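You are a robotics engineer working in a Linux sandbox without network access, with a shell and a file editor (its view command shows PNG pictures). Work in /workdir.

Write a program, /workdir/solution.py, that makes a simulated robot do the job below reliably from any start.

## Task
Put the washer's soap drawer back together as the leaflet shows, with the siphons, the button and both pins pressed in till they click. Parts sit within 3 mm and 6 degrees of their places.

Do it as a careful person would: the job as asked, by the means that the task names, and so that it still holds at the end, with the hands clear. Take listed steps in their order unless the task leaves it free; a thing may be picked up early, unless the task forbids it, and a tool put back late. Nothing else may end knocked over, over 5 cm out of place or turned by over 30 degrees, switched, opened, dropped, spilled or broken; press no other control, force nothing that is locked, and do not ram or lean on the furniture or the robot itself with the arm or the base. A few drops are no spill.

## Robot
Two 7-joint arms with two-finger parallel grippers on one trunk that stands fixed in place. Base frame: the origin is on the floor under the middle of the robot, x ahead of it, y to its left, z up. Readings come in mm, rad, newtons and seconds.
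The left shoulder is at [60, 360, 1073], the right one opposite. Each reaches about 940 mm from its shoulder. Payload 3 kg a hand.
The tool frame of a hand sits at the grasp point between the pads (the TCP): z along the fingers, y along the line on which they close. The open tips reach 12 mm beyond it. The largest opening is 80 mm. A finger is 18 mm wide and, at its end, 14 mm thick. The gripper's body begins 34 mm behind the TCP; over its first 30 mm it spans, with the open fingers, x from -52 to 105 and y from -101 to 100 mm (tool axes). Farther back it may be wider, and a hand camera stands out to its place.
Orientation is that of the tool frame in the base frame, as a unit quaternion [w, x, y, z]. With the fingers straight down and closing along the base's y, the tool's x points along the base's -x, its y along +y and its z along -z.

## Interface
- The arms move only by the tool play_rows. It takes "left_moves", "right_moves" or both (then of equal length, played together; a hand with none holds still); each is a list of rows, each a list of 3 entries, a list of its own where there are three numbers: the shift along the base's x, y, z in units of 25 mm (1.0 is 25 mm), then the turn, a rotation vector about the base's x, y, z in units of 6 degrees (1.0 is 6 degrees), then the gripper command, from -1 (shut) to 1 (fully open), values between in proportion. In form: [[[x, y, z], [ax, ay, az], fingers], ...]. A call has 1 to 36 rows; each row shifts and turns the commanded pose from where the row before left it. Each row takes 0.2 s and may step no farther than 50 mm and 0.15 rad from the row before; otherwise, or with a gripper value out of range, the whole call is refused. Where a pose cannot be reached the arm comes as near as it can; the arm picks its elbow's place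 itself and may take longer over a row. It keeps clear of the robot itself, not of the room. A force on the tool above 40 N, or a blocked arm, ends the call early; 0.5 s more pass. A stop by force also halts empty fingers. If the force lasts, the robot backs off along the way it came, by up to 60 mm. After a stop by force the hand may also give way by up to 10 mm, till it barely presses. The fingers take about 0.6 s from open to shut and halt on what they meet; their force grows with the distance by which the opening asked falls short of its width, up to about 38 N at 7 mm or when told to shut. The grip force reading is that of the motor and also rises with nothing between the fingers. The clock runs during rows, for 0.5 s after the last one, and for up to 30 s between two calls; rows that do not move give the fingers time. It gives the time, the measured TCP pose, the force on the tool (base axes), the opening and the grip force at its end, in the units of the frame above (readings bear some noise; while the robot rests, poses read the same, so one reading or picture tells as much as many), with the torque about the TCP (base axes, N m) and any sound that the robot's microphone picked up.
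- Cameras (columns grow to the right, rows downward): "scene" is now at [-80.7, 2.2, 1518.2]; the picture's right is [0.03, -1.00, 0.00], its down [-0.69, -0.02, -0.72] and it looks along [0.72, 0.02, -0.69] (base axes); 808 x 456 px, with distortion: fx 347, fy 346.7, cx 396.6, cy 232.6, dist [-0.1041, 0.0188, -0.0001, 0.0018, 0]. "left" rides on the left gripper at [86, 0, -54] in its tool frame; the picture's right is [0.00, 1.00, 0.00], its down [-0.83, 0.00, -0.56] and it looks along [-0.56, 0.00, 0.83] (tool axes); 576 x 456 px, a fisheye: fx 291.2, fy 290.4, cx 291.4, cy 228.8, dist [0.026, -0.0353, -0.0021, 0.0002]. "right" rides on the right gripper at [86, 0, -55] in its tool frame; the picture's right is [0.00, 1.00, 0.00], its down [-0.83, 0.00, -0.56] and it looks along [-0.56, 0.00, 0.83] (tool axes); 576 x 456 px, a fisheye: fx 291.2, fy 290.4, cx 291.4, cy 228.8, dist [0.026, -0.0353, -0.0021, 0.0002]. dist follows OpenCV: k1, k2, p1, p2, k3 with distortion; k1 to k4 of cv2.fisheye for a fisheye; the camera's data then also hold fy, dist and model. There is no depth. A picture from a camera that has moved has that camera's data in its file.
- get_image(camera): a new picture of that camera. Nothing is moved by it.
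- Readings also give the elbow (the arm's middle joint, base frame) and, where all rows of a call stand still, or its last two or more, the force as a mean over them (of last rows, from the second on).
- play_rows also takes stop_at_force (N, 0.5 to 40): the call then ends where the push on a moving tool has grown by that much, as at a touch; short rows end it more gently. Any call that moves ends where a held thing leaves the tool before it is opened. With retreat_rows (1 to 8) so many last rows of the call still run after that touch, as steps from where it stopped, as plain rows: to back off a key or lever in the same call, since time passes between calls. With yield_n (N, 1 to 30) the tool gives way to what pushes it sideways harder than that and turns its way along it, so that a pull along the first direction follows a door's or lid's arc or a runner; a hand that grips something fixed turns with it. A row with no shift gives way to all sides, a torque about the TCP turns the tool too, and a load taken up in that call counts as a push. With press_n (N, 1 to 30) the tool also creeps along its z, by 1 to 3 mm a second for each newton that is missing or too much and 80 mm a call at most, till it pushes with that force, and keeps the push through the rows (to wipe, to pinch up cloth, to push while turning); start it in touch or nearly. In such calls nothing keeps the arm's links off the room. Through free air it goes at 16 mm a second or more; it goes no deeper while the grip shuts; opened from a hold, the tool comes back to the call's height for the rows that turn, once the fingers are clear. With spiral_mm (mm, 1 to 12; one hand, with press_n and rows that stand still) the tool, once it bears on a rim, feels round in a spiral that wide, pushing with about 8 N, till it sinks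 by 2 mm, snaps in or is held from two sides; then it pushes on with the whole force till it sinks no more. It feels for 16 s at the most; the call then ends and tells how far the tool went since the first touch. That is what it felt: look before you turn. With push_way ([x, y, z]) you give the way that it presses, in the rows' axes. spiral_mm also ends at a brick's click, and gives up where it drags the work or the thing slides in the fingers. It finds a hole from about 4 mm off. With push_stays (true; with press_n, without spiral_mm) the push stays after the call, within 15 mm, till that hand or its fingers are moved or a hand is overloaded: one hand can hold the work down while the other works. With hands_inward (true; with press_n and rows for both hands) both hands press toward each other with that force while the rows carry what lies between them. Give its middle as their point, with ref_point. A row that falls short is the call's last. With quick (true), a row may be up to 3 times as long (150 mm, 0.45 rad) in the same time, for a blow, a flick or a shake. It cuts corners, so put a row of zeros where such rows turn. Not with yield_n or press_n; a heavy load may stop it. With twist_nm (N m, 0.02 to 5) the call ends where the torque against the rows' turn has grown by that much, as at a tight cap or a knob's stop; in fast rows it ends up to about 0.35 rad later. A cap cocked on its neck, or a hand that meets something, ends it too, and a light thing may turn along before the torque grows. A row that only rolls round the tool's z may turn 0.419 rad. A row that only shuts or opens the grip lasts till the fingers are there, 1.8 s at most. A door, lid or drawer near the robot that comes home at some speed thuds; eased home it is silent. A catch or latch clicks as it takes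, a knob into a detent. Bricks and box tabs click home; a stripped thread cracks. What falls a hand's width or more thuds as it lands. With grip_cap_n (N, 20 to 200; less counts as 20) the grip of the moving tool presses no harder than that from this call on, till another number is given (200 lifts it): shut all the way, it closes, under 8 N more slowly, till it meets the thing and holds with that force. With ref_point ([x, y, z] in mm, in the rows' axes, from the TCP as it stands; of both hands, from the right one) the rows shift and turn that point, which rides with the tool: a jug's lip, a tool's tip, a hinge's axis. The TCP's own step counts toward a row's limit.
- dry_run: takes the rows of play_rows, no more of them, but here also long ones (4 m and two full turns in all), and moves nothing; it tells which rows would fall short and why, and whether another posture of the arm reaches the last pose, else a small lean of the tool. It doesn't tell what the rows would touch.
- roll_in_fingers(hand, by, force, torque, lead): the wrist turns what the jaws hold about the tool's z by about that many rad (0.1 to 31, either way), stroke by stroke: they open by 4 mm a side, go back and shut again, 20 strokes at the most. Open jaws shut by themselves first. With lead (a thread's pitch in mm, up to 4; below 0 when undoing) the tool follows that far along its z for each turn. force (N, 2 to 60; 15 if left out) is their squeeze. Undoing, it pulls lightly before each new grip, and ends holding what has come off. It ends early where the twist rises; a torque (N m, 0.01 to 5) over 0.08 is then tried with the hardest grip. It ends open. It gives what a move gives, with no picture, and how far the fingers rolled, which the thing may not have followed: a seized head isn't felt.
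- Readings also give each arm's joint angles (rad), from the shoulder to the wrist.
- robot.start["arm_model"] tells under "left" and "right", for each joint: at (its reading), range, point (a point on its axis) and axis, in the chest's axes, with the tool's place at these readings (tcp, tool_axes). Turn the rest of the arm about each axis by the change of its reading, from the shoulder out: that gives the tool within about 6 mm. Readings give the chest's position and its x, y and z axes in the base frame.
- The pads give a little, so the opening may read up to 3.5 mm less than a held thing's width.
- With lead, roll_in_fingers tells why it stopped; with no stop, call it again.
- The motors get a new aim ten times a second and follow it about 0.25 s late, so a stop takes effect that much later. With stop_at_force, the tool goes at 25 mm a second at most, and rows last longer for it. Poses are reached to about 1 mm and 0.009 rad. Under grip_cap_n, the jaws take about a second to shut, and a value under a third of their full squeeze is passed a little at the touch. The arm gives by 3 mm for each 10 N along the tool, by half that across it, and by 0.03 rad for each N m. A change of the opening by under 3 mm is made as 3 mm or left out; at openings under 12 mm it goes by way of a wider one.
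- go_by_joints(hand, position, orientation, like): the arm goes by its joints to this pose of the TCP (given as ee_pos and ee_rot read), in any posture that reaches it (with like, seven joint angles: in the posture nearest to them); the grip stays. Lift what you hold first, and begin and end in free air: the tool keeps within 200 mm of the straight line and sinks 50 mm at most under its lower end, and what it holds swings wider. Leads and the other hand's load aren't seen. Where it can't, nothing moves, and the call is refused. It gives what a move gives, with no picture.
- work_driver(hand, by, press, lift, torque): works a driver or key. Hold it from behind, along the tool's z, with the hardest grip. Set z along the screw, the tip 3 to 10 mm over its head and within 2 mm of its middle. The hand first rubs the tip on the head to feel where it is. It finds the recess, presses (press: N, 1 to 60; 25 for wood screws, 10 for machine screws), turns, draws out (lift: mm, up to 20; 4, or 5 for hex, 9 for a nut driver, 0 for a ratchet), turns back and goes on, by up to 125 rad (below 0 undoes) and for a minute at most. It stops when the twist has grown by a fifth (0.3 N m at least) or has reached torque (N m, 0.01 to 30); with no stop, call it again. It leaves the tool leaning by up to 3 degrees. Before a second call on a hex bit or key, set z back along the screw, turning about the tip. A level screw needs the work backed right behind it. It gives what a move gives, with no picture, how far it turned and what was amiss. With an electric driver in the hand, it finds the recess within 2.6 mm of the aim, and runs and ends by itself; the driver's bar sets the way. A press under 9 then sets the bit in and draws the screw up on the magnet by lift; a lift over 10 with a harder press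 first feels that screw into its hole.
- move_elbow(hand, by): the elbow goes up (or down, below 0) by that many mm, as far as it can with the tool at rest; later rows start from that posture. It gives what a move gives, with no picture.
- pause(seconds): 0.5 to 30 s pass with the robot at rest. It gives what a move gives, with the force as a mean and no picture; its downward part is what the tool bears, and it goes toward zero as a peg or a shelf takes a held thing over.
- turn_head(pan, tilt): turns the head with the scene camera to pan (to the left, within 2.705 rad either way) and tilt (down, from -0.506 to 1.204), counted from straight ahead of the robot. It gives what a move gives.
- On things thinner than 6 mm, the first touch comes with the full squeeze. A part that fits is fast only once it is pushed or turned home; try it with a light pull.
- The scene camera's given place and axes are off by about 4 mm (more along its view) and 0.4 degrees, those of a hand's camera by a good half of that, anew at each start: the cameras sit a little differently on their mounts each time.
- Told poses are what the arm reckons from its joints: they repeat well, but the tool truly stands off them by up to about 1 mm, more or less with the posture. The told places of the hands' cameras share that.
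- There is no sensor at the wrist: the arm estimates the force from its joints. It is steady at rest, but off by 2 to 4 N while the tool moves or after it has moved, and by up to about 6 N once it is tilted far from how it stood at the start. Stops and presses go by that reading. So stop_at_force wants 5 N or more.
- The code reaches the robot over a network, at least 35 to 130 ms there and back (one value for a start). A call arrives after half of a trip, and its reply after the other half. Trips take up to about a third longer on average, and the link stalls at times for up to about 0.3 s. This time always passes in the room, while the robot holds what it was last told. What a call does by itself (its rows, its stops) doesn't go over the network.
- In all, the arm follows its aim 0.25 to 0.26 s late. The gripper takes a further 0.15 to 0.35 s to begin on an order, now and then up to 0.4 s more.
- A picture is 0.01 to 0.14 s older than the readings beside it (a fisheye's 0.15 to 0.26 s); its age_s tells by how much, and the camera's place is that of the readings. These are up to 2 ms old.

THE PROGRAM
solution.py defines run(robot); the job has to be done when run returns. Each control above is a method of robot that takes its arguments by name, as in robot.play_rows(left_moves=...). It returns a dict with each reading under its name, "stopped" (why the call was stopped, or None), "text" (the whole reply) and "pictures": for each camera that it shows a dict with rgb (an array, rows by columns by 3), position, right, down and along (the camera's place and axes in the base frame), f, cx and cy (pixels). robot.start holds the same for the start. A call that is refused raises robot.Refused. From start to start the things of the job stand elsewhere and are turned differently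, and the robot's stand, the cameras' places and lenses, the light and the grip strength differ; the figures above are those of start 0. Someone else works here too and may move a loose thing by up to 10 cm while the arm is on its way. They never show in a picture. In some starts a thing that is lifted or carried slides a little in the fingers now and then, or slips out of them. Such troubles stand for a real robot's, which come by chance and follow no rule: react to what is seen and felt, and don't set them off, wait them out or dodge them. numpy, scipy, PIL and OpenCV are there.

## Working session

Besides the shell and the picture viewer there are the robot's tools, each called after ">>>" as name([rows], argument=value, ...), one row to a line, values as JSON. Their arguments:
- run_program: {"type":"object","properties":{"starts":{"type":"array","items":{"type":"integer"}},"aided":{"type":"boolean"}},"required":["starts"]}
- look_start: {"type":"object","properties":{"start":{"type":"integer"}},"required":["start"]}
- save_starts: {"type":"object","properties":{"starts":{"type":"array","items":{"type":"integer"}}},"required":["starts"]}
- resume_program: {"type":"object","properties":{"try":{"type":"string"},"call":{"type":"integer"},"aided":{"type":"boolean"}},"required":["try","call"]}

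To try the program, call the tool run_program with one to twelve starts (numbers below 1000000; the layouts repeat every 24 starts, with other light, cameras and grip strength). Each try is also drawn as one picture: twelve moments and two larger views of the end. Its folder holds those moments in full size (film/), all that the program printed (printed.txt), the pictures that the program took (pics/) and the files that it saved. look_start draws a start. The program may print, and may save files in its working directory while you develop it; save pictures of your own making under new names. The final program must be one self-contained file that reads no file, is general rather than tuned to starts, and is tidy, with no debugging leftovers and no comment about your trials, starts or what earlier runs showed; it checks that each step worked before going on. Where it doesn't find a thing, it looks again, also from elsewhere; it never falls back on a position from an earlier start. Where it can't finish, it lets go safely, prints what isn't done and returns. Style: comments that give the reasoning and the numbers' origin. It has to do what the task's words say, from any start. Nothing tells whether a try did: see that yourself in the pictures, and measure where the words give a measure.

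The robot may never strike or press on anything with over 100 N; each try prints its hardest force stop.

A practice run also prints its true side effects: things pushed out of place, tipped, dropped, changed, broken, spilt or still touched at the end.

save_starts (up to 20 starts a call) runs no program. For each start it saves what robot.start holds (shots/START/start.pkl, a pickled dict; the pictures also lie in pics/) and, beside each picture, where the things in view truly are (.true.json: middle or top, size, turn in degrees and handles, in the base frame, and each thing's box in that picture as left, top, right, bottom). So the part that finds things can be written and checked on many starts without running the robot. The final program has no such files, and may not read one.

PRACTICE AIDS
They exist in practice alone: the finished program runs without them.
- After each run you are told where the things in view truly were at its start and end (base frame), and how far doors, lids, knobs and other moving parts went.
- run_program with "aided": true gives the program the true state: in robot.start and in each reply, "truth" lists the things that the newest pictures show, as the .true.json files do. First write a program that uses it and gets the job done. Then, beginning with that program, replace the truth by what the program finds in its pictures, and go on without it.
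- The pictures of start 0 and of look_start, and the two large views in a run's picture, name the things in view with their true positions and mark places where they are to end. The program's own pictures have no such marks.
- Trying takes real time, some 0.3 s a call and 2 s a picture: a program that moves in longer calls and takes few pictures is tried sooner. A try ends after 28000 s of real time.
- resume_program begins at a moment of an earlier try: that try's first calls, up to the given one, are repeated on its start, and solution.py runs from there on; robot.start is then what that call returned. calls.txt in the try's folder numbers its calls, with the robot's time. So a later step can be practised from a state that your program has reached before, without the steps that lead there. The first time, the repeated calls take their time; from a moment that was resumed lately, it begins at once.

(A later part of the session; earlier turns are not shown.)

```bash
cd /workdir; cat src/g_job.py
```

```text
# ------------------------------------------------------------------- the job

WHOLE_BENCH = (750, 40), 640   # a middle and a radius that take in all that the arms can reach


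class Job(Scene):
    def __init__(self, robot):
        readings = dict(robot.start)
        super().__init__([Arm(robot, readings, name) for name in ('left', 'right')])
        for arm in self.arms:
            arm.calibrate(robot.start['pictures'][arm.name])
        self.bumps = 0         # how often a hand has met something that is not on the map
        self.confirmed = None  # the thing that was just seen from all sides
        self.doubted = set()   # the things that were once missed beside another

    # -- moving through free air

    def travel(self, arm, goal, rest=1):
        """Up, across and down, as low as is safe for the hand and its load."""
        terrain = Terrain(self.solids(), 10)
        points = hand_skin(round(max(arm.asked, arm.reading('opening'))))
        if arm.load:
            for shape, on in [(SHAPES[arm.load.name], np.eye(4)), *self.riders(arm.load.name)]:
                points = np.vstack([points, apply(arm.load.pose @ on, skin(shape.boxes))])
        for attempt in range(3):
            if attempt == 2 or abs(arm.reading('joint angles')[2]) > 1.7:
                note('unwind', arm.name, attempt, np.array(arm.reading('joint angles')))
                arm.unwind()
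            route = [arm.aim, *self.detour(arm, goal, lambda poses: terrain.gap(poses, points) > 12), goal]
            for level in np.arange(min(arm.aim[2, 3], goal[2, 3]), 1100, 10):
                stops = [up(T, max(0, level - T[2, 3])) for T in route]
                path = np.vstack([arm.way(A, B, step=15, twist=5) for A, B in zip(stops, stops[1:])])
                if terrain.gap(path, points).min() > 12 and terrain.above(wrist_skin(arm.side, path)).min() > 12:
                    break
            reply = arm.move(*stops, goal, rest=rest, step=35)
            note('travel', arm.name, round(level), reply, apart(arm.pose, goal), twisted(arm.pose, goal), arm)
            arm.sync()
            if reply['stopped']:
                self.other(arm).check_grip(reply)   # a slip in one hand stops the other too
                arm.move(drawn_back(arm.aim, 50), step=10)
                self.bumps += 1
                raise (Trouble if self.bumps < 3 else Stuck)(f'the {arm.name} hand met something on its way')
            if apart(arm.pose, goal) < 5 and twisted(arm.pose, goal) < 3:
                return
        raise Trouble(f'the {arm.name} hand did not get to its place')

    def park(self, arm):
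        place = facing(400, 520 * arm.side, 1060, 0)
        if apart(arm.pose, place) > 10:
            self.travel(arm, place, 0)

    # -- looking

    def survey(self, aside=0):
        """Eight pictures from 320 mm over the bench, half of them looking back at the robot."""
        views = []
        for arm in self.arms:
            self.park(arm)
        for arm in self.arms:
            arm.asked, own = 0. if arm.load else 80., []
            for x, y, way in ((590, 420, 0), (590, 130, 0), (720, 130, 180), (720, 400, 180)):
                arm.move(facing(x - aside, (y + aside) * arm.side, 1060, way, 20), rest=1)
                own.append(arm.look())
            arm.balance(own)
            views += own
            self.park(arm)
        return views

    def find_all(self):
        """Big things first, as they hide the others. What does not show is looked for from elsewhere."""
        views, elsewhere = self.survey(), [90, -70]
        for name, shape in SHAPES.items():
            while True:
                score, pose = (self.search_block(views, name) if shape.kind == 'plate' else
                               search(views, shape, self.solids(), *WHOLE_BENCH))
                note('found', name, score, pose)
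                if score > (.1 if shape.kind == 'plate' else .3):
                    break
                if not elsewhere:
                    raise Stuck(f'the {name} was not found')
                views += self.survey(elsewhere.pop(0))
            self.put(name, pose)
        self.area = bounds(np.vstack([self.footprint(n) for n in self.at]))

    def search_block(self, views, name):
        """A plate stands in one of the block's slots, 6 mm over the bench."""
        shape, found = SHAPES[name], []
        for x in SLOTS:
            T = self.at['draining block'] @ shift(x, 0, 6)
            if not any(apart(T, other) < 15 and SHAPES[n].kind == 'plate' for n, other in self.at.items()):
                best = best_views(views, apply(T, shape.middle), [])
                result = fit(best, shape, T, self.solids(), (1.5, 5, .7, .3, 1, .5), T, reach=4)
                found.append(rated(best, shape, result, self.solids()))
        return max(found, key=lambda f: f.score)

    def hiders(self, arm, *but):
        load = arm.load
        return self.walls(*but) + ([(SHAPES[load.name].boxes, arm.pose @ load.pose)] if load else [])

    def riders(self, name):
        return [(SHAPES[n], pose) for n, pose in self.seated.items() if name == 'body']

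    def lose(self, name, place):
        """The body stays on the map, since the fitted parts hang on its pose."""
        self.missing[name] = place
        if name != 'body':
            self.at.pop(name, None)
            self.seated.pop(name, None)
            self.loose.discard(name)

    def locate(self, arm, view, name):
        """The thing's pose as this arm sees it from close by. Only the body is wide enough to
        show its distance; the others are taken to be at the height that is known. Most of the
        outline is found on a thing that is there, a tenth at most where it is gone."""
        shape, T, riders, astray = SHAPES[name], self.at[name], self.riders(name), self.astray(name)
        others = self.hiders(arm, name, *(self.seated if riders else ()))
        if astray:
            result = fit([view], shape, T, others, (3, 3, .1, 0, 0, 3), reach=3, plain=True)
        elif shape.kind == 'plate':
            result = fit([view], shape, T, others, (3, 5, .7, .5, 1.5, 2), T, reach=5)
        else:
            result = fit([view], shape, T, others, (30, 30, .1, 0, 0, 30), reach=6, riders=riders)
        if name == 'body':
            result = fit([view], shape, result.pose, others, (30, 30, 1, 0, 0, 30), reach=1.5, riders=riders)
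        note('locate', name, view, result, T, others)
        enough, self.confirmed = .25 if self.confirmed == name else .4 if astray else .6, None
        if result.rough < enough:
            self.lose(name, apply(T, shape.middle))
            raise Trouble(f'the {name} was not where it had been')
        self.put(name, result.pose)
        return result.pose

    def check_neighbours(self, arm, view, name):
        """Someone may have moved a thing into the hand's way, and then it is gone from its place.
        Each is doubted only once, so that a poor view of it cannot hold up the job."""
        for other in sorted(self.at.keys() & GRIPS.keys() - self.doubted - {name}):
            shape, T, riders = SHAPES[other], self.at[other], self.riders(other)
            if apart(T, self.at[name]) < shape.radius + 130:
                others = self.hiders(arm, other, *(self.seated if riders else ()))
                result = fit([view], shape, T, others, (3, 3, .1, 0, 0, 3), reach=4, riders=riders)
                if result.count > 40 and result.rough < .25:
                    self.doubted.add(other)
                    self.lose(other, apply(T, shape.middle))
                    raise Trouble(f'the {other} was not where it had been')

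    def look_round(self, arm, place):
        """Four pictures from all sides, 250 mm over the bench, as nearly over the place as the arm can."""
        self.park(self.other(arm))
        arm.asked, terrain = 0. if arm.load else 80., Terrain(self.solids(), 15)
        for x, y in np.linspace(place[:2], (500, 200 * arm.side), 20):
            tools = np.array([facing(x, y, 930, way) for way in range(0, 360, 30)])
            tools = tools[can_hold(arm, tools, 80, terrain, 10)]
            if len(tools) >= 8:
                break
        views = []
        for tool in tools[np.argsort(posture(arm.side, tools).q7)[np.linspace(0, len(tools) - 1, 4).astype(int)]]:
            self.travel(arm, tool)
            views.append(arm.look())
        return views

    def look_for(self, name, place):
        """Look round a place for a thing that was moved or fell; True if it is there. A part may
        also have dropped into its seat, or back into the draining block."""
        shape = SHAPES[name]
        views = self.look_round(self.holder or self.arms[int(place[1] < 0)], place)
        sunk = lambda T: np.linalg.norm(T[:2, 3] - place[:2]) < 70 and sunk_at(views, shape, T, self.walls())
        if name == 'body':
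            found = search(views, shape, self.solids(name, *self.seated), place, 130, self.riders(name))
        elif sunk(self.at['body'] @ SEATS[name].poses[0]):
            note('sunk', name)
            del self.missing[name]
            self.seated[name] = SEATS[name].poses[0]
            self.loose |= {name} if SEATS[name].clicks else set()
            return True
        else:
            slots = [sunk(self.at['draining block'] @ shift(x, 0, 6)) for x in SLOTS if shape.kind == 'plate']
            tones = {shape.colour, 'white' if shape.colour == 'grey' else ''}
            alike = [(SHAPES[n].boxes, self.pose(n)) for n in [*self.at, *self.seated] if SHAPES[n].colour in tones]
            found = (next((Found(f.rough, f.pose) for f in slots if f), None)
                     or seek(views, shape, self.walls(), alike, place, 160))
        note('again', name, found, views, self, place)
        if found.score > .35:
            self.put(name, found.pose)
            self.confirmed = name
        return found.score > .35

    def find_again(self, name):
        """If a thing is not near its last place it may have rolled anywhere: look wherever its colour shows."""
        if self.look_for(name, self.missing[name]):
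            return
        for place in colour_peaks(self.survey(), SHAPES[name], self.solids(name), *WHOLE_BENCH):
            if (np.abs(place - np.clip(place, *self.area.T))[:2] < 80).all() and self.look_for(name, place):
                return
        raise Stuck(f'the {name} was not found again')

    def check_load(self, arm, *views):
        """The part's pose in the tool frame. The pads fix it along the line they close on, and
        their grooves centre what is round or thin, unless it has slid."""
        load = arm.load
        shape, T = SHAPES[load.name], arm.pose @ load.pose
        free = {'peg': (0, 0, 3, 0, 0, 0), 'cup': (.1, 0, 3, .1, .1, 5),
                'plate': (.5, 0, 3, .3, 2, .3)}.get(shape.kind, (3, .1, 3, .2, 3, .2))
        if load.grip.use != 'seat':
            free = (4, .5, 3, 1.5, 6, 2) if load.grip.use == 'pinch' else (4, .2, 2, .5, 4, 1)
        best = fit(views, shape, T, free=free, frame=arm.pose, reach=4, plain=True)
        note('load', load.name, views[-1], best, T, arm.pose)
        if best.share < .7:
            rigid = shape.kind == 'peg' and load.grip.use == 'seat'
            slid = max((fit(views, shape, up(arm.pose @ turn(Y, pitch) @ load.pose, -sag), reach=5, frame=arm.pose,
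                            free=free if rigid else np.maximum(free, (3, 0, 5, 0, 6, 0)), plain=True)
                        for sag in (-3, 3, 8) for pitch in ((0,) if rigid else (0, -9, 9))), key=lambda f: f.share)
            if slid.share > max(.65, best.share + .15) and slid.count > 30:
                best = slid
                note('load', load.name, views[-1], best, T, arm.pose)
                arm.load = load._replace(pose=inverse(arm.pose) @ best.pose)
        elif best.share > .9 and best.count > 30 and apart(best.pose, T) > 2.5:   # a later view may be poorer
            arm.load = load._replace(pose=inverse(arm.pose) @ best.pose)
        return inverse(arm.pose) @ best.pose if best.share > .45 and best.count > 30 else load.pose

    # -- handling

    def grasp(self, arm, name, grip):
        opening = arm.fingers(0, 5)
        note('grasp', name, opening, grip.width)
        if not max(1.5, grip.width - 4) < opening < grip.width + 2:
            arm.fingers(grip.opening, 4)
            raise Trouble(f'the fingers closed to {opening:.1f} mm on the {name}, not {grip.width:.0f}')
        arm.load = Load(name, grip, inverse(grip.pose))

    def let_go(self, arm, room=3.5):
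        """Open just enough, for there is little room beside a fitted part, and less inside a cup."""
        (name, grip, _), arm.load = arm.load, None
        inside = SHAPES[name].kind == 'cup' and grip.use == 'seat'
        arm.fingers(grip.width + 2 * (2.5 if inside else room), 4)

    def pick(self, arm, name, grip):
        """Look from close above with the fingers out of the way, then feel down to the grip. A
        pinch goes 1 mm farther, till the tips touch, for it may have only 3 mm to bear on."""
        self.park(self.other(arm))
        back = drawn_back if self.astray(name) else up
        tool = self.at[name] @ grip.entry
        hovers = [back(tool, mm) for mm in range(50, 101, 10)]
        arm.asked = 80.
        try:
            self.travel(arm, hovers[np.argmax(Terrain(self.solids()).gap(hovers, hand_skin(80)) > 0)])
        except Trouble:
            self.misses.append(tool)
            raise
        view = arm.look()
        tool = self.locate(arm, view, name) @ grip.entry
        self.check_neighbours(arm, view, name)
        arm.fingers(grip.opening, 2)
        arm.move(back(tool, 35), step=8, rest=1)
        arm.sync()
        try:
            if (not (arm.feel(back(tool, 4), 4) and arm.feel(back(tool, -(grip.use == 'pinch')), 1.5))
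                    and apart(arm.pose, tool) > 2.5):
                note('touch', arm.readings, arm.pose, tool)
                raise Trouble(f'the fingers met something on the way down to the {name}')
            self.grasp(arm, name, grip)
        except Trouble:
            self.misses.append(tool)
            arm.move(back(arm.aim, 40), step=10)
            self.lose(name, apply(self.at[name], SHAPES[name].middle))
            raise
        if name != 'body':
            del self.at[name]
        arm.move(up(arm.aim, 20), step=7)

    def carry(self, move):
        name, arm, grip, goal = move
        self.pick(arm, name, grip)
        tool = goal @ grip.pose
        self.travel(arm, up(tool, 15))
        arm.feel(up(tool, .5))   # not pressed down, or a finger would drag it as it opens
        self.put(name, goal)
        self.let_go(arm, (grip.opening - grip.width) / 2)
        arm.move(up(arm.aim, 50), step=15, rest=1)
        self.locate(arm, arm.look(), name)

    def lay_down(self, arm):
        """Put whatever the hand holds on a free part of the bench, to be taken afresh from there."""
        name, grip, held = arm.load
        shape, terrain = SHAPES[name], Terrain(self.solids())
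        self.park(self.other(arm))
        tilts = [shape.grounded(facing(560, 100 * arm.side, 0, 0, lean) @ held, BENCH) for lean in LEANS]
        for now in sorted(tilts, key=lambda T: round(apply(T, shape.middle)[2])):   # as flat as it can be brought
            tools = self.roomy_spots(name, now)[:2000] @ inverse(held)
            tools = tools[can_hold(arm, up(tools, 6), min(80, grip.width + 20), terrain, 60)]
            if len(tools):
                break
        else:
            raise Stuck(f'there is no room to put the {name} down')
        self.travel(arm, up(tools[0], 25))
        arm.feel(up(tools[0], -3))
        self.let_go(arm, 10)
        self.lose(name, apply(tools[0] @ held, shape.middle))
        arm.move(up(arm.aim, 60), step=15)

    def hand_over(self, giver, meeting):
        taker, name, grip = self.other(giver), giver.load.name, meeting.grip
        self.park(taker)
        self.travel(giver, meeting.tool)
        view, pinched = giver.look(), giver.load.grip.use == 'pinch'   # a pinch leaves too much open for one view
        tool = giver.pose @ (giver.load.pose if pinched else self.check_load(giver, view)) @ meeting.roll @ grip.pose
        taker.asked = grip.opening
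        self.travel(taker, drawn_back(tool, 100))
        try:
            taker.move(drawn_back(tool, 50), step=20, rest=1)
            taker.sync()
            if pinched:
                tool = giver.pose @ self.check_load(giver, view, taker.look()) @ meeting.roll @ grip.pose
                taker.move(drawn_back(tool, 35), step=8)
            if not taker.feel(tool, 4):
                raise Trouble(f'the fingers met something on the way to the {name}')
            note('meet', offset(inverse(tool) @ taker.pose))
            self.grasp(taker, name, grip)
        except Trouble:
            taker.move(drawn_back(taker.aim, 100), step=15)
            raise
        self.let_go(giver, 10)
        giver.move(drawn_back(giver.aim, 20), step=10, rest=1)
        if SHAPES[name].kind == 'peg':
            self.check_tilt(taker, giver.look())
        giver.move(drawn_back(giver.aim, 60), step=20)
        self.park(giver)

    def check_tilt(self, arm, view):
        """A short head can sit askew between the pads, which only a view from the side shows."""
        load = arm.load
        pivot = arm.pose @ shift(z=6.5)
        result = fit([view], SHAPES[load.name], arm.pose @ load.pose, [(hand_boxes(load.grip.width), arm.pose)],
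                     (2, .5, 1, 0, 6, 0), pivot, reach=3, plain=True)
        pitch = offset(inverse(pivot) @ result.pose @ inverse(load.pose) @ shift(z=6.5))[4]
        note('tilt', load.name, view, result, arm.pose @ load.pose, arm.pose)
        if result.share > .5 and abs(pitch) > 2:
            arm.load = load._replace(pose=about(6.5 * Z, turn(Y, pitch)) @ load.pose)

    def line_up(self, arm, place, height):
        """Hover with the part this high over its place. Returns the tool's pose with the part seated.
        Measured by touch, the middle of its play lies a little aside from where the picture puts it."""
        aside = shift(x=-1.3 if SHAPES[arm.load.name].kind == 'cup' else .4)
        for _ in range(4):
            view = arm.look()
            goal = self.locate(arm, view, 'body') @ place @ inverse(self.check_load(arm, view)) @ aside
            miss = offset(inverse(arm.pose) @ up(goal, height))
            note('miss', miss)
            if np.abs(miss).max() < 2:
                break
            if not arm.feel(up(goal, height), 4, 8):
                raise Trouble(f'the {arm.load.name} met something above its place')
            arm.sync(.5)
        return goal

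    def lower(self, arm, goal, entry, wiggle):
        """Feel down toward the seat; returns the mm that are left. Through its first 5 mm it may circle
        with this radius, sinking 2 mm a turn, so that an edge caught on a rim comes free."""
        arm.feel(up(goal, entry + 6), 3, 8)
        arm.sync(.5)
        arm.feel(up(goal, entry + 3), 3, 8)
        note('down', arm, goal)
        heights = np.arange(entry + 3, entry - 5.1, -.25 if wiggle else -1.3)
        path = [shift(*wiggle * np.array([np.cos(h * np.pi), np.sin(h * np.pi)]), h) @ goal for h in heights]
        if not arm.play(path, stop_at_force=12 if wiggle else 7)['stopped'] and arm.feel(up(goal, 4), 4, 10):
            arm.feel(up(goal, -2), 1.2, 8)
        note('down', arm, goal)
        return arm.pose[2, 3] - goal[2, 3]

    def press(self, arm, floor, stroke=2):
        """Push harder, by 3 N for each mm of a stroke, till the catch snaps, the arm stops at its
        40 N or the tool has sunk to the height floor; then ease off."""
        while not arm.snapped and arm.pose[2, 3] > floor and arm.aim[2, 3] > floor - 22:
            stopped = arm.move(up(arm.aim, -stroke), step=stroke / 2, rest=1)['stopped']
            note('press', arm, shift(z=floor - arm.pose[2, 3]) @ arm.pose)
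            if stopped:
                break
        arm.move(up(arm.aim, max(0, arm.pose[2, 3] - arm.aim[2, 3] - 1)), step=4)

    def push_home(self, name):
        """Press a part that stands loose in its place with the shut finger tips. If it neither
        clicks nor stands proud, it had clicked before."""
        top, terrain = SHAPES[name].points[:, 2].max(), Terrain(self.walls(name), 2)
        choices = [(arm, self.seated[name] @ facing(0, 0, top + 12, way))
                   for way in (0, 180, 90, 270) for arm in self.arms]
        choices = [(arm, T) for arm, T in choices if can_hold(arm, up(self.at['body'] @ T, 4)[None], 0, terrain)[0]]
        if not choices:
            raise Stuck(f'the {name} has not clicked and is out of reach')
        arm, tips = choices[0]
        self.park(self.other(arm))
        arm.asked = 80.
        self.travel(arm, up(self.at['body'] @ tips, 60))
        goal = self.locate(arm, arm.look(), 'body') @ tips
        arm.fingers(0, 5)
        arm.move(up(goal, 25), step=10, rest=1)
        arm.sync()
        arm.snapped = False
        arm.feel(up(goal, -1))
        self.press(arm, goal[2, 3] - 4, 5)
        proud = arm.pose[2, 3] - goal[2, 3]
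        note('pushed', name, proud, arm.snapped)
        arm.move(up(arm.aim, 50), step=15)
        if not arm.snapped and not -4 < proud < 1.5:
            self.lose(name, goal[:3, 3])
            raise Trouble(f'the {name} does not click')
        self.loose.remove(name)

    def seat(self, arm, choices):
        name, grip, _ = arm.load
        seat = SEATS[name]
        place = min(choices, key=lambda p: abs(posture(arm.side, self.at['body'] @ p @ grip.pose).q7[0] + .8))
        low = max(seat.entry, RIM - place[2, 3]) + 10
        self.park(self.other(arm))
        self.travel(arm, up(self.at['body'] @ place, max(low + 12, 82 - place[2, 3])) @ inverse(arm.load.pose))
        arm.snapped = False
        # The mm that may be left: a catch is pressed home next, and a plate drops on down its grooves.
        enough = seat.entry - 6.5 if seat.clicks else 7 if SHAPES[name].kind == 'plate' else 2.3
        for wiggle in (0, 1.2, 2, 1.2):
            goal = self.line_up(arm, place, low)
            if SHAPES[name].kind == 'cup' and angle(goal[:3, 2], -Z) > 15:
                # It has swung on the rim. Past 30 degrees the fingers would jam in it as they open.
                note('TROUBLE', 'swung', angle(goal[:3, 2], -Z))
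                return self.lay_down(arm)
            if self.lower(arm, goal, seat.entry, wiggle) < enough:
                break
            arm.move(up(arm.aim, goal[2, 3] + low - arm.aim[2, 3]), step=6, rest=1)
            arm.sync()
        else:
            raise Trouble(f'the {name} does not go into its place')
        if seat.clicks:
            # Once in, the part grips and would lift the body if it were drawn back. If it has slid
            # up the pads, the tips, 12 mm below the TCP, must stop short of what its head bears on.
            self.press(arm, (self.at['body'] @ place)[2, 3] + SHAPES[name].boxes[1, 2, 0] + 12.7)
        self.let_go(arm)
        self.seated[name] = place
        arm.move(up(arm.aim, 50), step=15, rest=1)
        note('snapped', arm.snapped) if seat.clicks else 0
        if seat.clicks and not arm.snapped:
            self.loose.add(name)
        if not arm.snapped and not sunk_at([arm.look()], SHAPES[name], self.pose(name), self.walls(name)):
            self.lose(name, apply(self.pose(name), SHAPES[name].middle))
            raise Trouble(f'the {name} is not to be seen in its place')
        note('seated', name, arm, self)

    def go_on(self, arm, name):
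        """The next step with a thing in the hand."""
        load = arm.load
        if load.name == name and load.grip.use == 'seat':
            choices = self.seat_choices(name, arm, load.grip, self.seat_terrain(name))
            if len(choices):
                return self.seat(arm, choices)
        elif load.name == name and (meeting := self.meeting(arm, load, self.setters(name))):
            return self.hand_over(arm, meeting)
        self.lay_down(arm)

    def step(self, name, afresh):
        """One step toward fitting the part, from whatever state the hands are in; True once it is
        fitted. All that the body needs is a good place."""
        if self.missing:
            self.find_again(next(iter(self.missing)))
        elif self.holder and afresh:
            self.lay_down(self.holder)
        elif self.holder:
            self.go_on(self.holder, name)
        elif name in self.loose:
            self.push_home(name)
        elif name in self.seated:
            return True
        elif name != 'body' and (way := self.way(name)):
            note('way', name, way)
            self.pick(way.arm, name, way.grip)
        else:
            moves = self.body_moves() if name == 'body' else self.freeing_moves(name)
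            for move in moves:
                self.carry(move)
            if self.astray(name):   # it may have leant on what was moved
                self.lose(name, apply(self.at[name], SHAPES[name].middle))
            return not moves

    def install(self, name):
        """A grip that has failed twice is given up for a new one. Before a part itself is given up,
        it is looked at once more, for it may not lie as it was thought to."""
        failures, rechecked = 0, False
        for _ in range(24):
            try:
                if self.step(name, failures >= 2):
                    return
            except Lost as lost:
                note('TROUBLE', lost)
                self.lose(lost.name, lost.place)
            except Trouble as trouble:
                note('TROUBLE', trouble)
                failures += not self.missing
            except Stuck:
                if rechecked or self.holder or self.missing or name not in self.at:
                    raise
                note('TROUBLE', 'stuck')
                rechecked = True
                self.lose(name, apply(self.at[name], SHAPES[name].middle))
            failures *= self.holder is not None
        raise Stuck(f'the {name} could not be fitted')

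    def clear_hands(self):
        """Lay down what is held, at worst right where it is, and bring both hands to the sides."""
        with contextlib.suppress(Trouble, Stuck):
            if self.holder:
                self.lay_down(self.holder)
        for arm in self.arms:
            with contextlib.suppress(Trouble, Stuck):
                if arm.load:
                    arm.feel(up(arm.aim, BENCH - arm.aim[2, 3]), 4)
                    self.let_go(arm, 10)
                self.park(arm)



    def inspect(self):
        """A last look from all sides. Returns the fitted parts that do not show in their places,
        but for the cups, which the cover hides."""
        place = self.at['body'][:3, 3]
        views = self.look_round(self.arms[int(place[1] < 0)], place)
        note('inspect', self, views)
        return [n for n in self.seated
                if SHAPES[n].kind != 'cup' and not sunk_at(views, SHAPES[n], self.pose(n), self.walls(n))]
```

```bash
cd /workdir; cat lg.sh; ls runs | tail -14; ls runs/043_start148 | head -20; grep -n -i "stop\|force" runs/043_start148/calls.txt | grep -v "stop_at_force" | head -20; cat src/h_run.py; cat x_common.py xa.py x7.py
```

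```text
#!/bin/bash
# short view of a log
grep -E "INJECT|AGAIN|TROUBLE|FAILED|INSPECT|sunk|pushed|\] way|snapped False" runs/$1*/log.txt | grep -v "slipped out" | sed 's/array//g; s/[()]//g; s/  */ /g' | cut -c1-170 | awk -v m=${2:-3} '{k=$2 $3 ($4 ~ /^v[0-9]/ ? "" : $4) ($2=="TROUBLE" ? $5 $6 : ""); c[k]++; if (c[k]<=m) print}'
042_start134
042_start135
043_start137
043_start138
043_start139
043_start140
043_start141
043_start142
043_start143
043_start144
043_start145
043_start146
043_start147
043_start148
again_v048.pkl
calls.txt
cp_bleachcup.pkl
cp_bleachsiphon.pkl
cp_body.pkl
cp_button.pkl
cp_cover.pkl
cp_divider.pkl
cp_firstpin.pkl
cp_front.pkl
cp_gate.pkl
cp_secondpin.pkl
cp_softenercup.pkl
cp_softenersiphon.pkl
cp_strainer.pkl
end.pkl
film.png
log.txt
printed.txt
solution.py


def run(robot):
    job, unseen = Job(robot), []
    try:
        job.find_all()
        for name in ['body', *SEATS]:
            job.install(name)
        unseen = job.inspect()
    except (Stuck, Trouble, robot.Refused) as trouble:
        print(f'Stopped: {trouble}.')
    job.clear_hands()
    undone = [name for name in SEATS if name not in job.seated or name in job.loose]
    print(f'Not fitted: {", ".join(undone)}.' if undone else 'All parts were fitted.')
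    if unseen:
        print(f'Not seen in place at the end: {", ".join(unseen)}.')

import os, pickle, traceback
np.set_printoptions(precision=1,suppress=True,linewidth=200)
LOG=open('log.txt','w'); COUNT=[0,0]
def log(*a): print(f'[{COUNT[0]}]',*a,file=LOG,flush=True)
def extra(r): return ' | '.join(l for l in r['text'].replace('the force on the tool changed by as much as was asked; the commanded pose now lies on the row\'s line, as far along as the tool got','felt').split('\n') if not l.startswith(('stops so far','t:','left_','right_','chest','head','left joints','right joints')))[:330]
LAST={}; TRUE={}; HELD=[None]; RID=set()
TN={'body':'soap drawer body','front':'drawer front','cover':'cup cover','divider':'prewash divider','gate':'gel gate','button':'release button','first pin':'locking pin','second pin':'locking pin'}
class Counting:
    def __init__(s,robot): s.robot=robot; s.start=robot.start; s.Refused=robot.Refused
    def __getattr__(s,what):
        def f(**a):
            COUNT[0]+=1; r=getattr(s.robot,what)(**a); e=extra(r)
            if what!="get_image" and (r['stopped'] or e.strip()): log('   >>',e)
            for k in {t['name'] for t in r.get('truth') or []}: LAST[k]=[t for t in r['truth'] if t['name']==k]
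            for t in r.get('truth') or []:
                k=t['name']; c=np.array(t['centre']); old=TRUE.setdefault(k,[]); d=[np.linalg.norm(o-c) for o in old]
                if d and min(d)>4 and k!='locking pin' and k!=HELD[0]: k not in RID and log('   TRUTH moved',k,old[int(np.argmin(d))],'->',c,t['yaw'],t['tilt'])
                if k=='locking pin' and len(old)<2 and not(d and min(d)<4) or not d: old.append(c)
                else: old[int(np.argmin(d))]=c
            return r
        return f
def keep(tag,view,items,others=()):
    COUNT[1]+=1; n=f'v{COUNT[1]:03d}_{tag.replace(" ","")}'; p=dict(view.picture)
    p['rgb']=cv2.imencode('.png',np.ascontiguousarray(p['rgb']))[1]
    pickle.dump((p,view.tool,inverse(view.tool)@view.pose,view.opening,view.white,items,others),open(n+'.pkl','wb')); return n[:4]
def note(what,*a):
    if what=='grasp': HELD[0]=TN.get(a[0],a[0])
    if what=='travel':
        if a[3]>2 or a[4]>.8 or abs(a[5].reading('joint angles')[2])>.7: log(what,a[0],a[1],f'{a[3]:.1f} {a[4]:.1f}',np.array(a[5].reading('joint angles')))
    elif what=='found': log(what,a[0],f'{a[1]:.2f}',None if a[2] is None else a[2][:3,3]) if a[1]<.5 else None
    elif what=='locate': log(what,a[0],keep(a[0],a[1],[(a[0],a[2].pose,a[3])],a[4]),f'{a[2].share:.2f} {a[2].rough:.2f}/{a[2].count}',offset(inverse(a[3])@a[2].pose))
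    elif what=='load': log(what,a[0],keep('load'+a[0],a[1],[(a[0],a[2].pose,a[3])]),f'{a[2].share:.2f}/{a[2].count}',offset(inverse(a[4])@a[2].pose@inverse(a[3])@a[4]),a[1].opening)
    elif what in('down','press'): log(what,offset(inverse(a[1])@a[0].pose)*[1,1,-1,1,1,1],'F',np.array(a[0].reading('wrist_force')),a[0].reading('opening'))
    elif what=='tilt': log(what,a[0],keep('tilt'+a[0],a[1],[(a[0],a[2].pose,a[3])]),f'{a[2].share:.2f}/{a[2].count}',offset(inverse(a[4])@a[2].pose@inverse(a[3])@a[4]))
    elif what=='way': g=a[1].grip; log(what,a[0],a[1].arm.name,g.use,f'w{g.width:.0f} o{g.opening:.0f} lean{g.lean}',g.pose[:3,3],g.pose[:3,2]) if g.use=='pinch' or g.lean else 0
    elif what=='again':
        n,f,views,job,place=a; ks=[keep('again'+n,v,[(n,f.pose,None)] if f.score else [],job.walls(n)) for v in views]; tr=LAST.get(TN.get(n,n))
        pickle.dump((n,f.score,f.pose,dict(job.at),dict(job.seated),job.area,place,tr,ks),open(f'again_{ks[0]}.pkl','wb'))
        log('AGAIN',n,ks[0],f'{f.score:.2f}',*((apply(f.pose,SHAPES[n].middle),'tilt',round(angle(f.pose[:3,2],Z)),'in body',apply(inverse(job.at['body'])@f.pose,SHAPES[n].middle)) if f.score else ()),'true',[(np.array(t['centre']),t['tilt']) for t in tr or []])
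    elif what=='seated':
        n,arm,job=a; RID.add(TN.get(n,n)) if 'pin' not in n else 0
        log('SEATED',n,'true',[(apply(inverse(job.at['body']),t['centre']),t['tilt']) for t in LAST.get(TN.get(n,n),[])])
    elif what=='inspect':
        job,V=a; [keep('end',v,[]) for v in V]; pickle.dump((job.at,job.seated),open('end.pkl','wb'))
        log('INSPECT',*[f'{n}:{f.rough:.2f}/{f.count}' if (f:=sunk_at(V,SHAPES[n],job.pose(n),job.walls(n))) else n+':NONE' for n in job.seated])
    elif what=='miss': log(what,a[0]) if 2<np.abs(a[0]).max()<8 else None
    elif what=='touch': log(what,offset(inverse(a[2])@a[1]))
    else: log(what,*a)
def checkpoint(job,tag):
    pickle.dump((COUNT[0],job.at,job.seated,job.area,[(a.mount,a.white,a.asked,a.aim) for a in job.arms]),open(f'cp_{tag.replace(" ","")}.pkl','wb')); log('== checkpoint',tag)
def inject(names,seed):
    "dev only: open the fingers once per named part at a random moment of its carry"
    rng=np.random.default_rng(seed); todo={n:1/rng.choice([12,45]) for n in names}; play=Arm.play; log('TO DROP',todo)
    def dropping(arm,poses,**o):
        if arm.load and arm.load.name in todo and not arm.busy() and len(poses) and apart(poses[-1],arm.aim)>3:
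            k=rng.geometric(todo[arm.load.name])
            if k<=len(poses):
                del todo[arm.load.name]; (name,g,pose)=arm.load
                if k>1: play(arm,poses[:k-1],**o)
                arm.load=None; arm.asked=min(80,g.width+12); play(arm,(list(poses[k-1:])+[poses[-1]]*3)[:3],**o)
                place=apply(arm.pose@pose,SHAPES[name].middle); log('INJECT drop',name,place); arm.move(drawn_back(arm.aim,40),step=10); raise Lost(name,place)
        return play(arm,poses,**o)
    Arm.play=dropping
DROPS=[]; SEED=0
_run=run; _install=Job.install
def install(job,n):
    Arm.busy=lambda a: job.other(a).load is not None
    checkpoint(job,n)
    try: _install(job,n)
    except Exception: log('FAILED',traceback.format_exc()[-300:]); raise
Job.install=install
def run(robot):
    seed=int(sum(robot.start['left_ee_pos'])*10)+SEED
    if DROPS: inject(np.random.default_rng(seed).permutation(DROPS)[:NDROP],seed)
    _run(Counting(robot))
```

```bash
cd /workdir; ./lg.sh 043_start148 | tail -60 | cut -c1-330
```

```text
[254] AGAIN button v048 0.78 [ 629.1 -163.1 753.6] tilt 180 in body [ 11.9 331.6 13.6] true []
[254] way button right pinch w8 o20 lean0 [-0. 0. 3.5] [ 0. -0. 1.]
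[294] way front right seat w8 o24 lean10 [ 6.9 0. 72.9] [ 0. 0.2 -1. ]
[377] TROUBLE the left hand met something on its way
[424] INSPECT divider:0.94/141 gate:0.98/131 strainer:0.89/134 bleach cup:0.76/105 softener cup:0.58/73 bleach siphon:0.72/138 softener siphon:0.75/139 cover:0.80/1058 bu
```

```bash
cd /workdir; grep -n "" runs/043_start148/log.txt | sed -n '/^[0-9]*:\[35[0-9]\]/,/^[0-9]*:\[39[0-9]\]/p' | cut -c1-420 | head -70; sed -n '368,385p' runs/043_start148/calls.txt | cut -c1-260
```

```text
182:[353] meet [-0.2 -0.6  0.2  0.   0.2  0.1]
183:[354] grasp first pin 14.6 16.0
184:[357] tilt first pin v072 0.70/46 [ 0.5 -0.2 -0.3 -0.  -0.1 -0. ]
185:[359] travel right 878 0.9 0.5 [-1.2 -0.7  0.7  2.6  0.5  1.2 -0.9]
186:[361] locate body v073 0.79 0.79/525 [-0.6  0.2 -1.   0.   0.   0.6]
187:[361] load first pin v074 0.82/40 [-0.  0. -2. -0. -0.  0.] 14.6
188:[363] locate body v075 0.87 0.87/460 [-0.4 -0.4 -1.1  0.   0.   0. ]
189:[363] load first pin v076 0.87/39 [-0.   0.  -1.9 -0.  -0.  -0. ] 14.6
190:[365] down [-0.2 -0.2 21.4 -0.  -0.2 -0.2] F [-2.6  1.   3. ] 14.6
191:[368]    >> stopped in row 5 (left hand): felt
192:[368] down [-0.2  0.1  3.8 -0.  -0.1 -0.2] F [-0.5  0.2  3.3] 14.6
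193:[369] press [-0.   0.   3.4 -0.  -0.  -0. ] F [-2.3  0.8  8. ] 14.6
194:[370] press [-0.   0.   3.4 -0.  -0.  -0. ] F [-3.7  1.5 12.3] 14.6
195:[371] press [-0.   0.   3.3 -0.  -0.  -0. ] F [-5.2  2.1 16.6] 14.6
196:[372]    >> heard: snap
197:[372] press [ 0.  -0.  -0.5 -0.  -0.  -0. ] F [-5.7  2.3 11.3] 14.6
198:[375]    >> stopped in row 1 (left hand): the force on the tool passed its limit at 40 N (the readings are from after the stop); the commanded pose is now the measured one
199:[375] snapped True
200:[375] SEATED first pin true []
201:[375] == checkpoint second pin
202:[376]    >> stopped in row 1 (left hand): the force on the tool passed its limit at 40 N (the readings are from after the stop); the commanded pose is now the measured one
203:[376] travel left 842 494.0 10.0 [ 0.6  0.5 -0.2  2.1  0.2  0.5  0.1]
204:[377] TROUBLE the left hand met something on its way
205:[379] travel right 804 1.1 0.2 [-2.2 -1.   2.5  1.4  0.7  1.  -1.3]
206:[380] locate second pin v077 0.91 0.97/58 [-0.   1.6  0.9  1.4  0.   0.1]
207:[385] grasp second pin 4.7 6.0
208:[386] unwind right 0 [-2.2 -1.1  2.5  1.3  0.7  0.9 -1.3]
209:[390] load second pin v078 0.85/13 [-0.1 -0.  -0.1  0.  -0.4  0.1] 4.7
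368 728.6 s play_rows
369 729.8 s play_rows
370 731.1 s play_rows
371 732.3 s play_rows
372 733.5 s play_rows
373 734.4 s play_rows
374 736.2 s play_rows
375 736.9 s play_rows
376 737.7 s play_rows
377 739.5 s play_rows
378 743.6 s play_rows
379 749.0 s play_rows
380 749.2 s get_image
381 750.9 s play_rows
382 752.2 s play_rows
383 754.4 s play_rows
384 755.6 s play_rows
385 757.7 s play_rows
```

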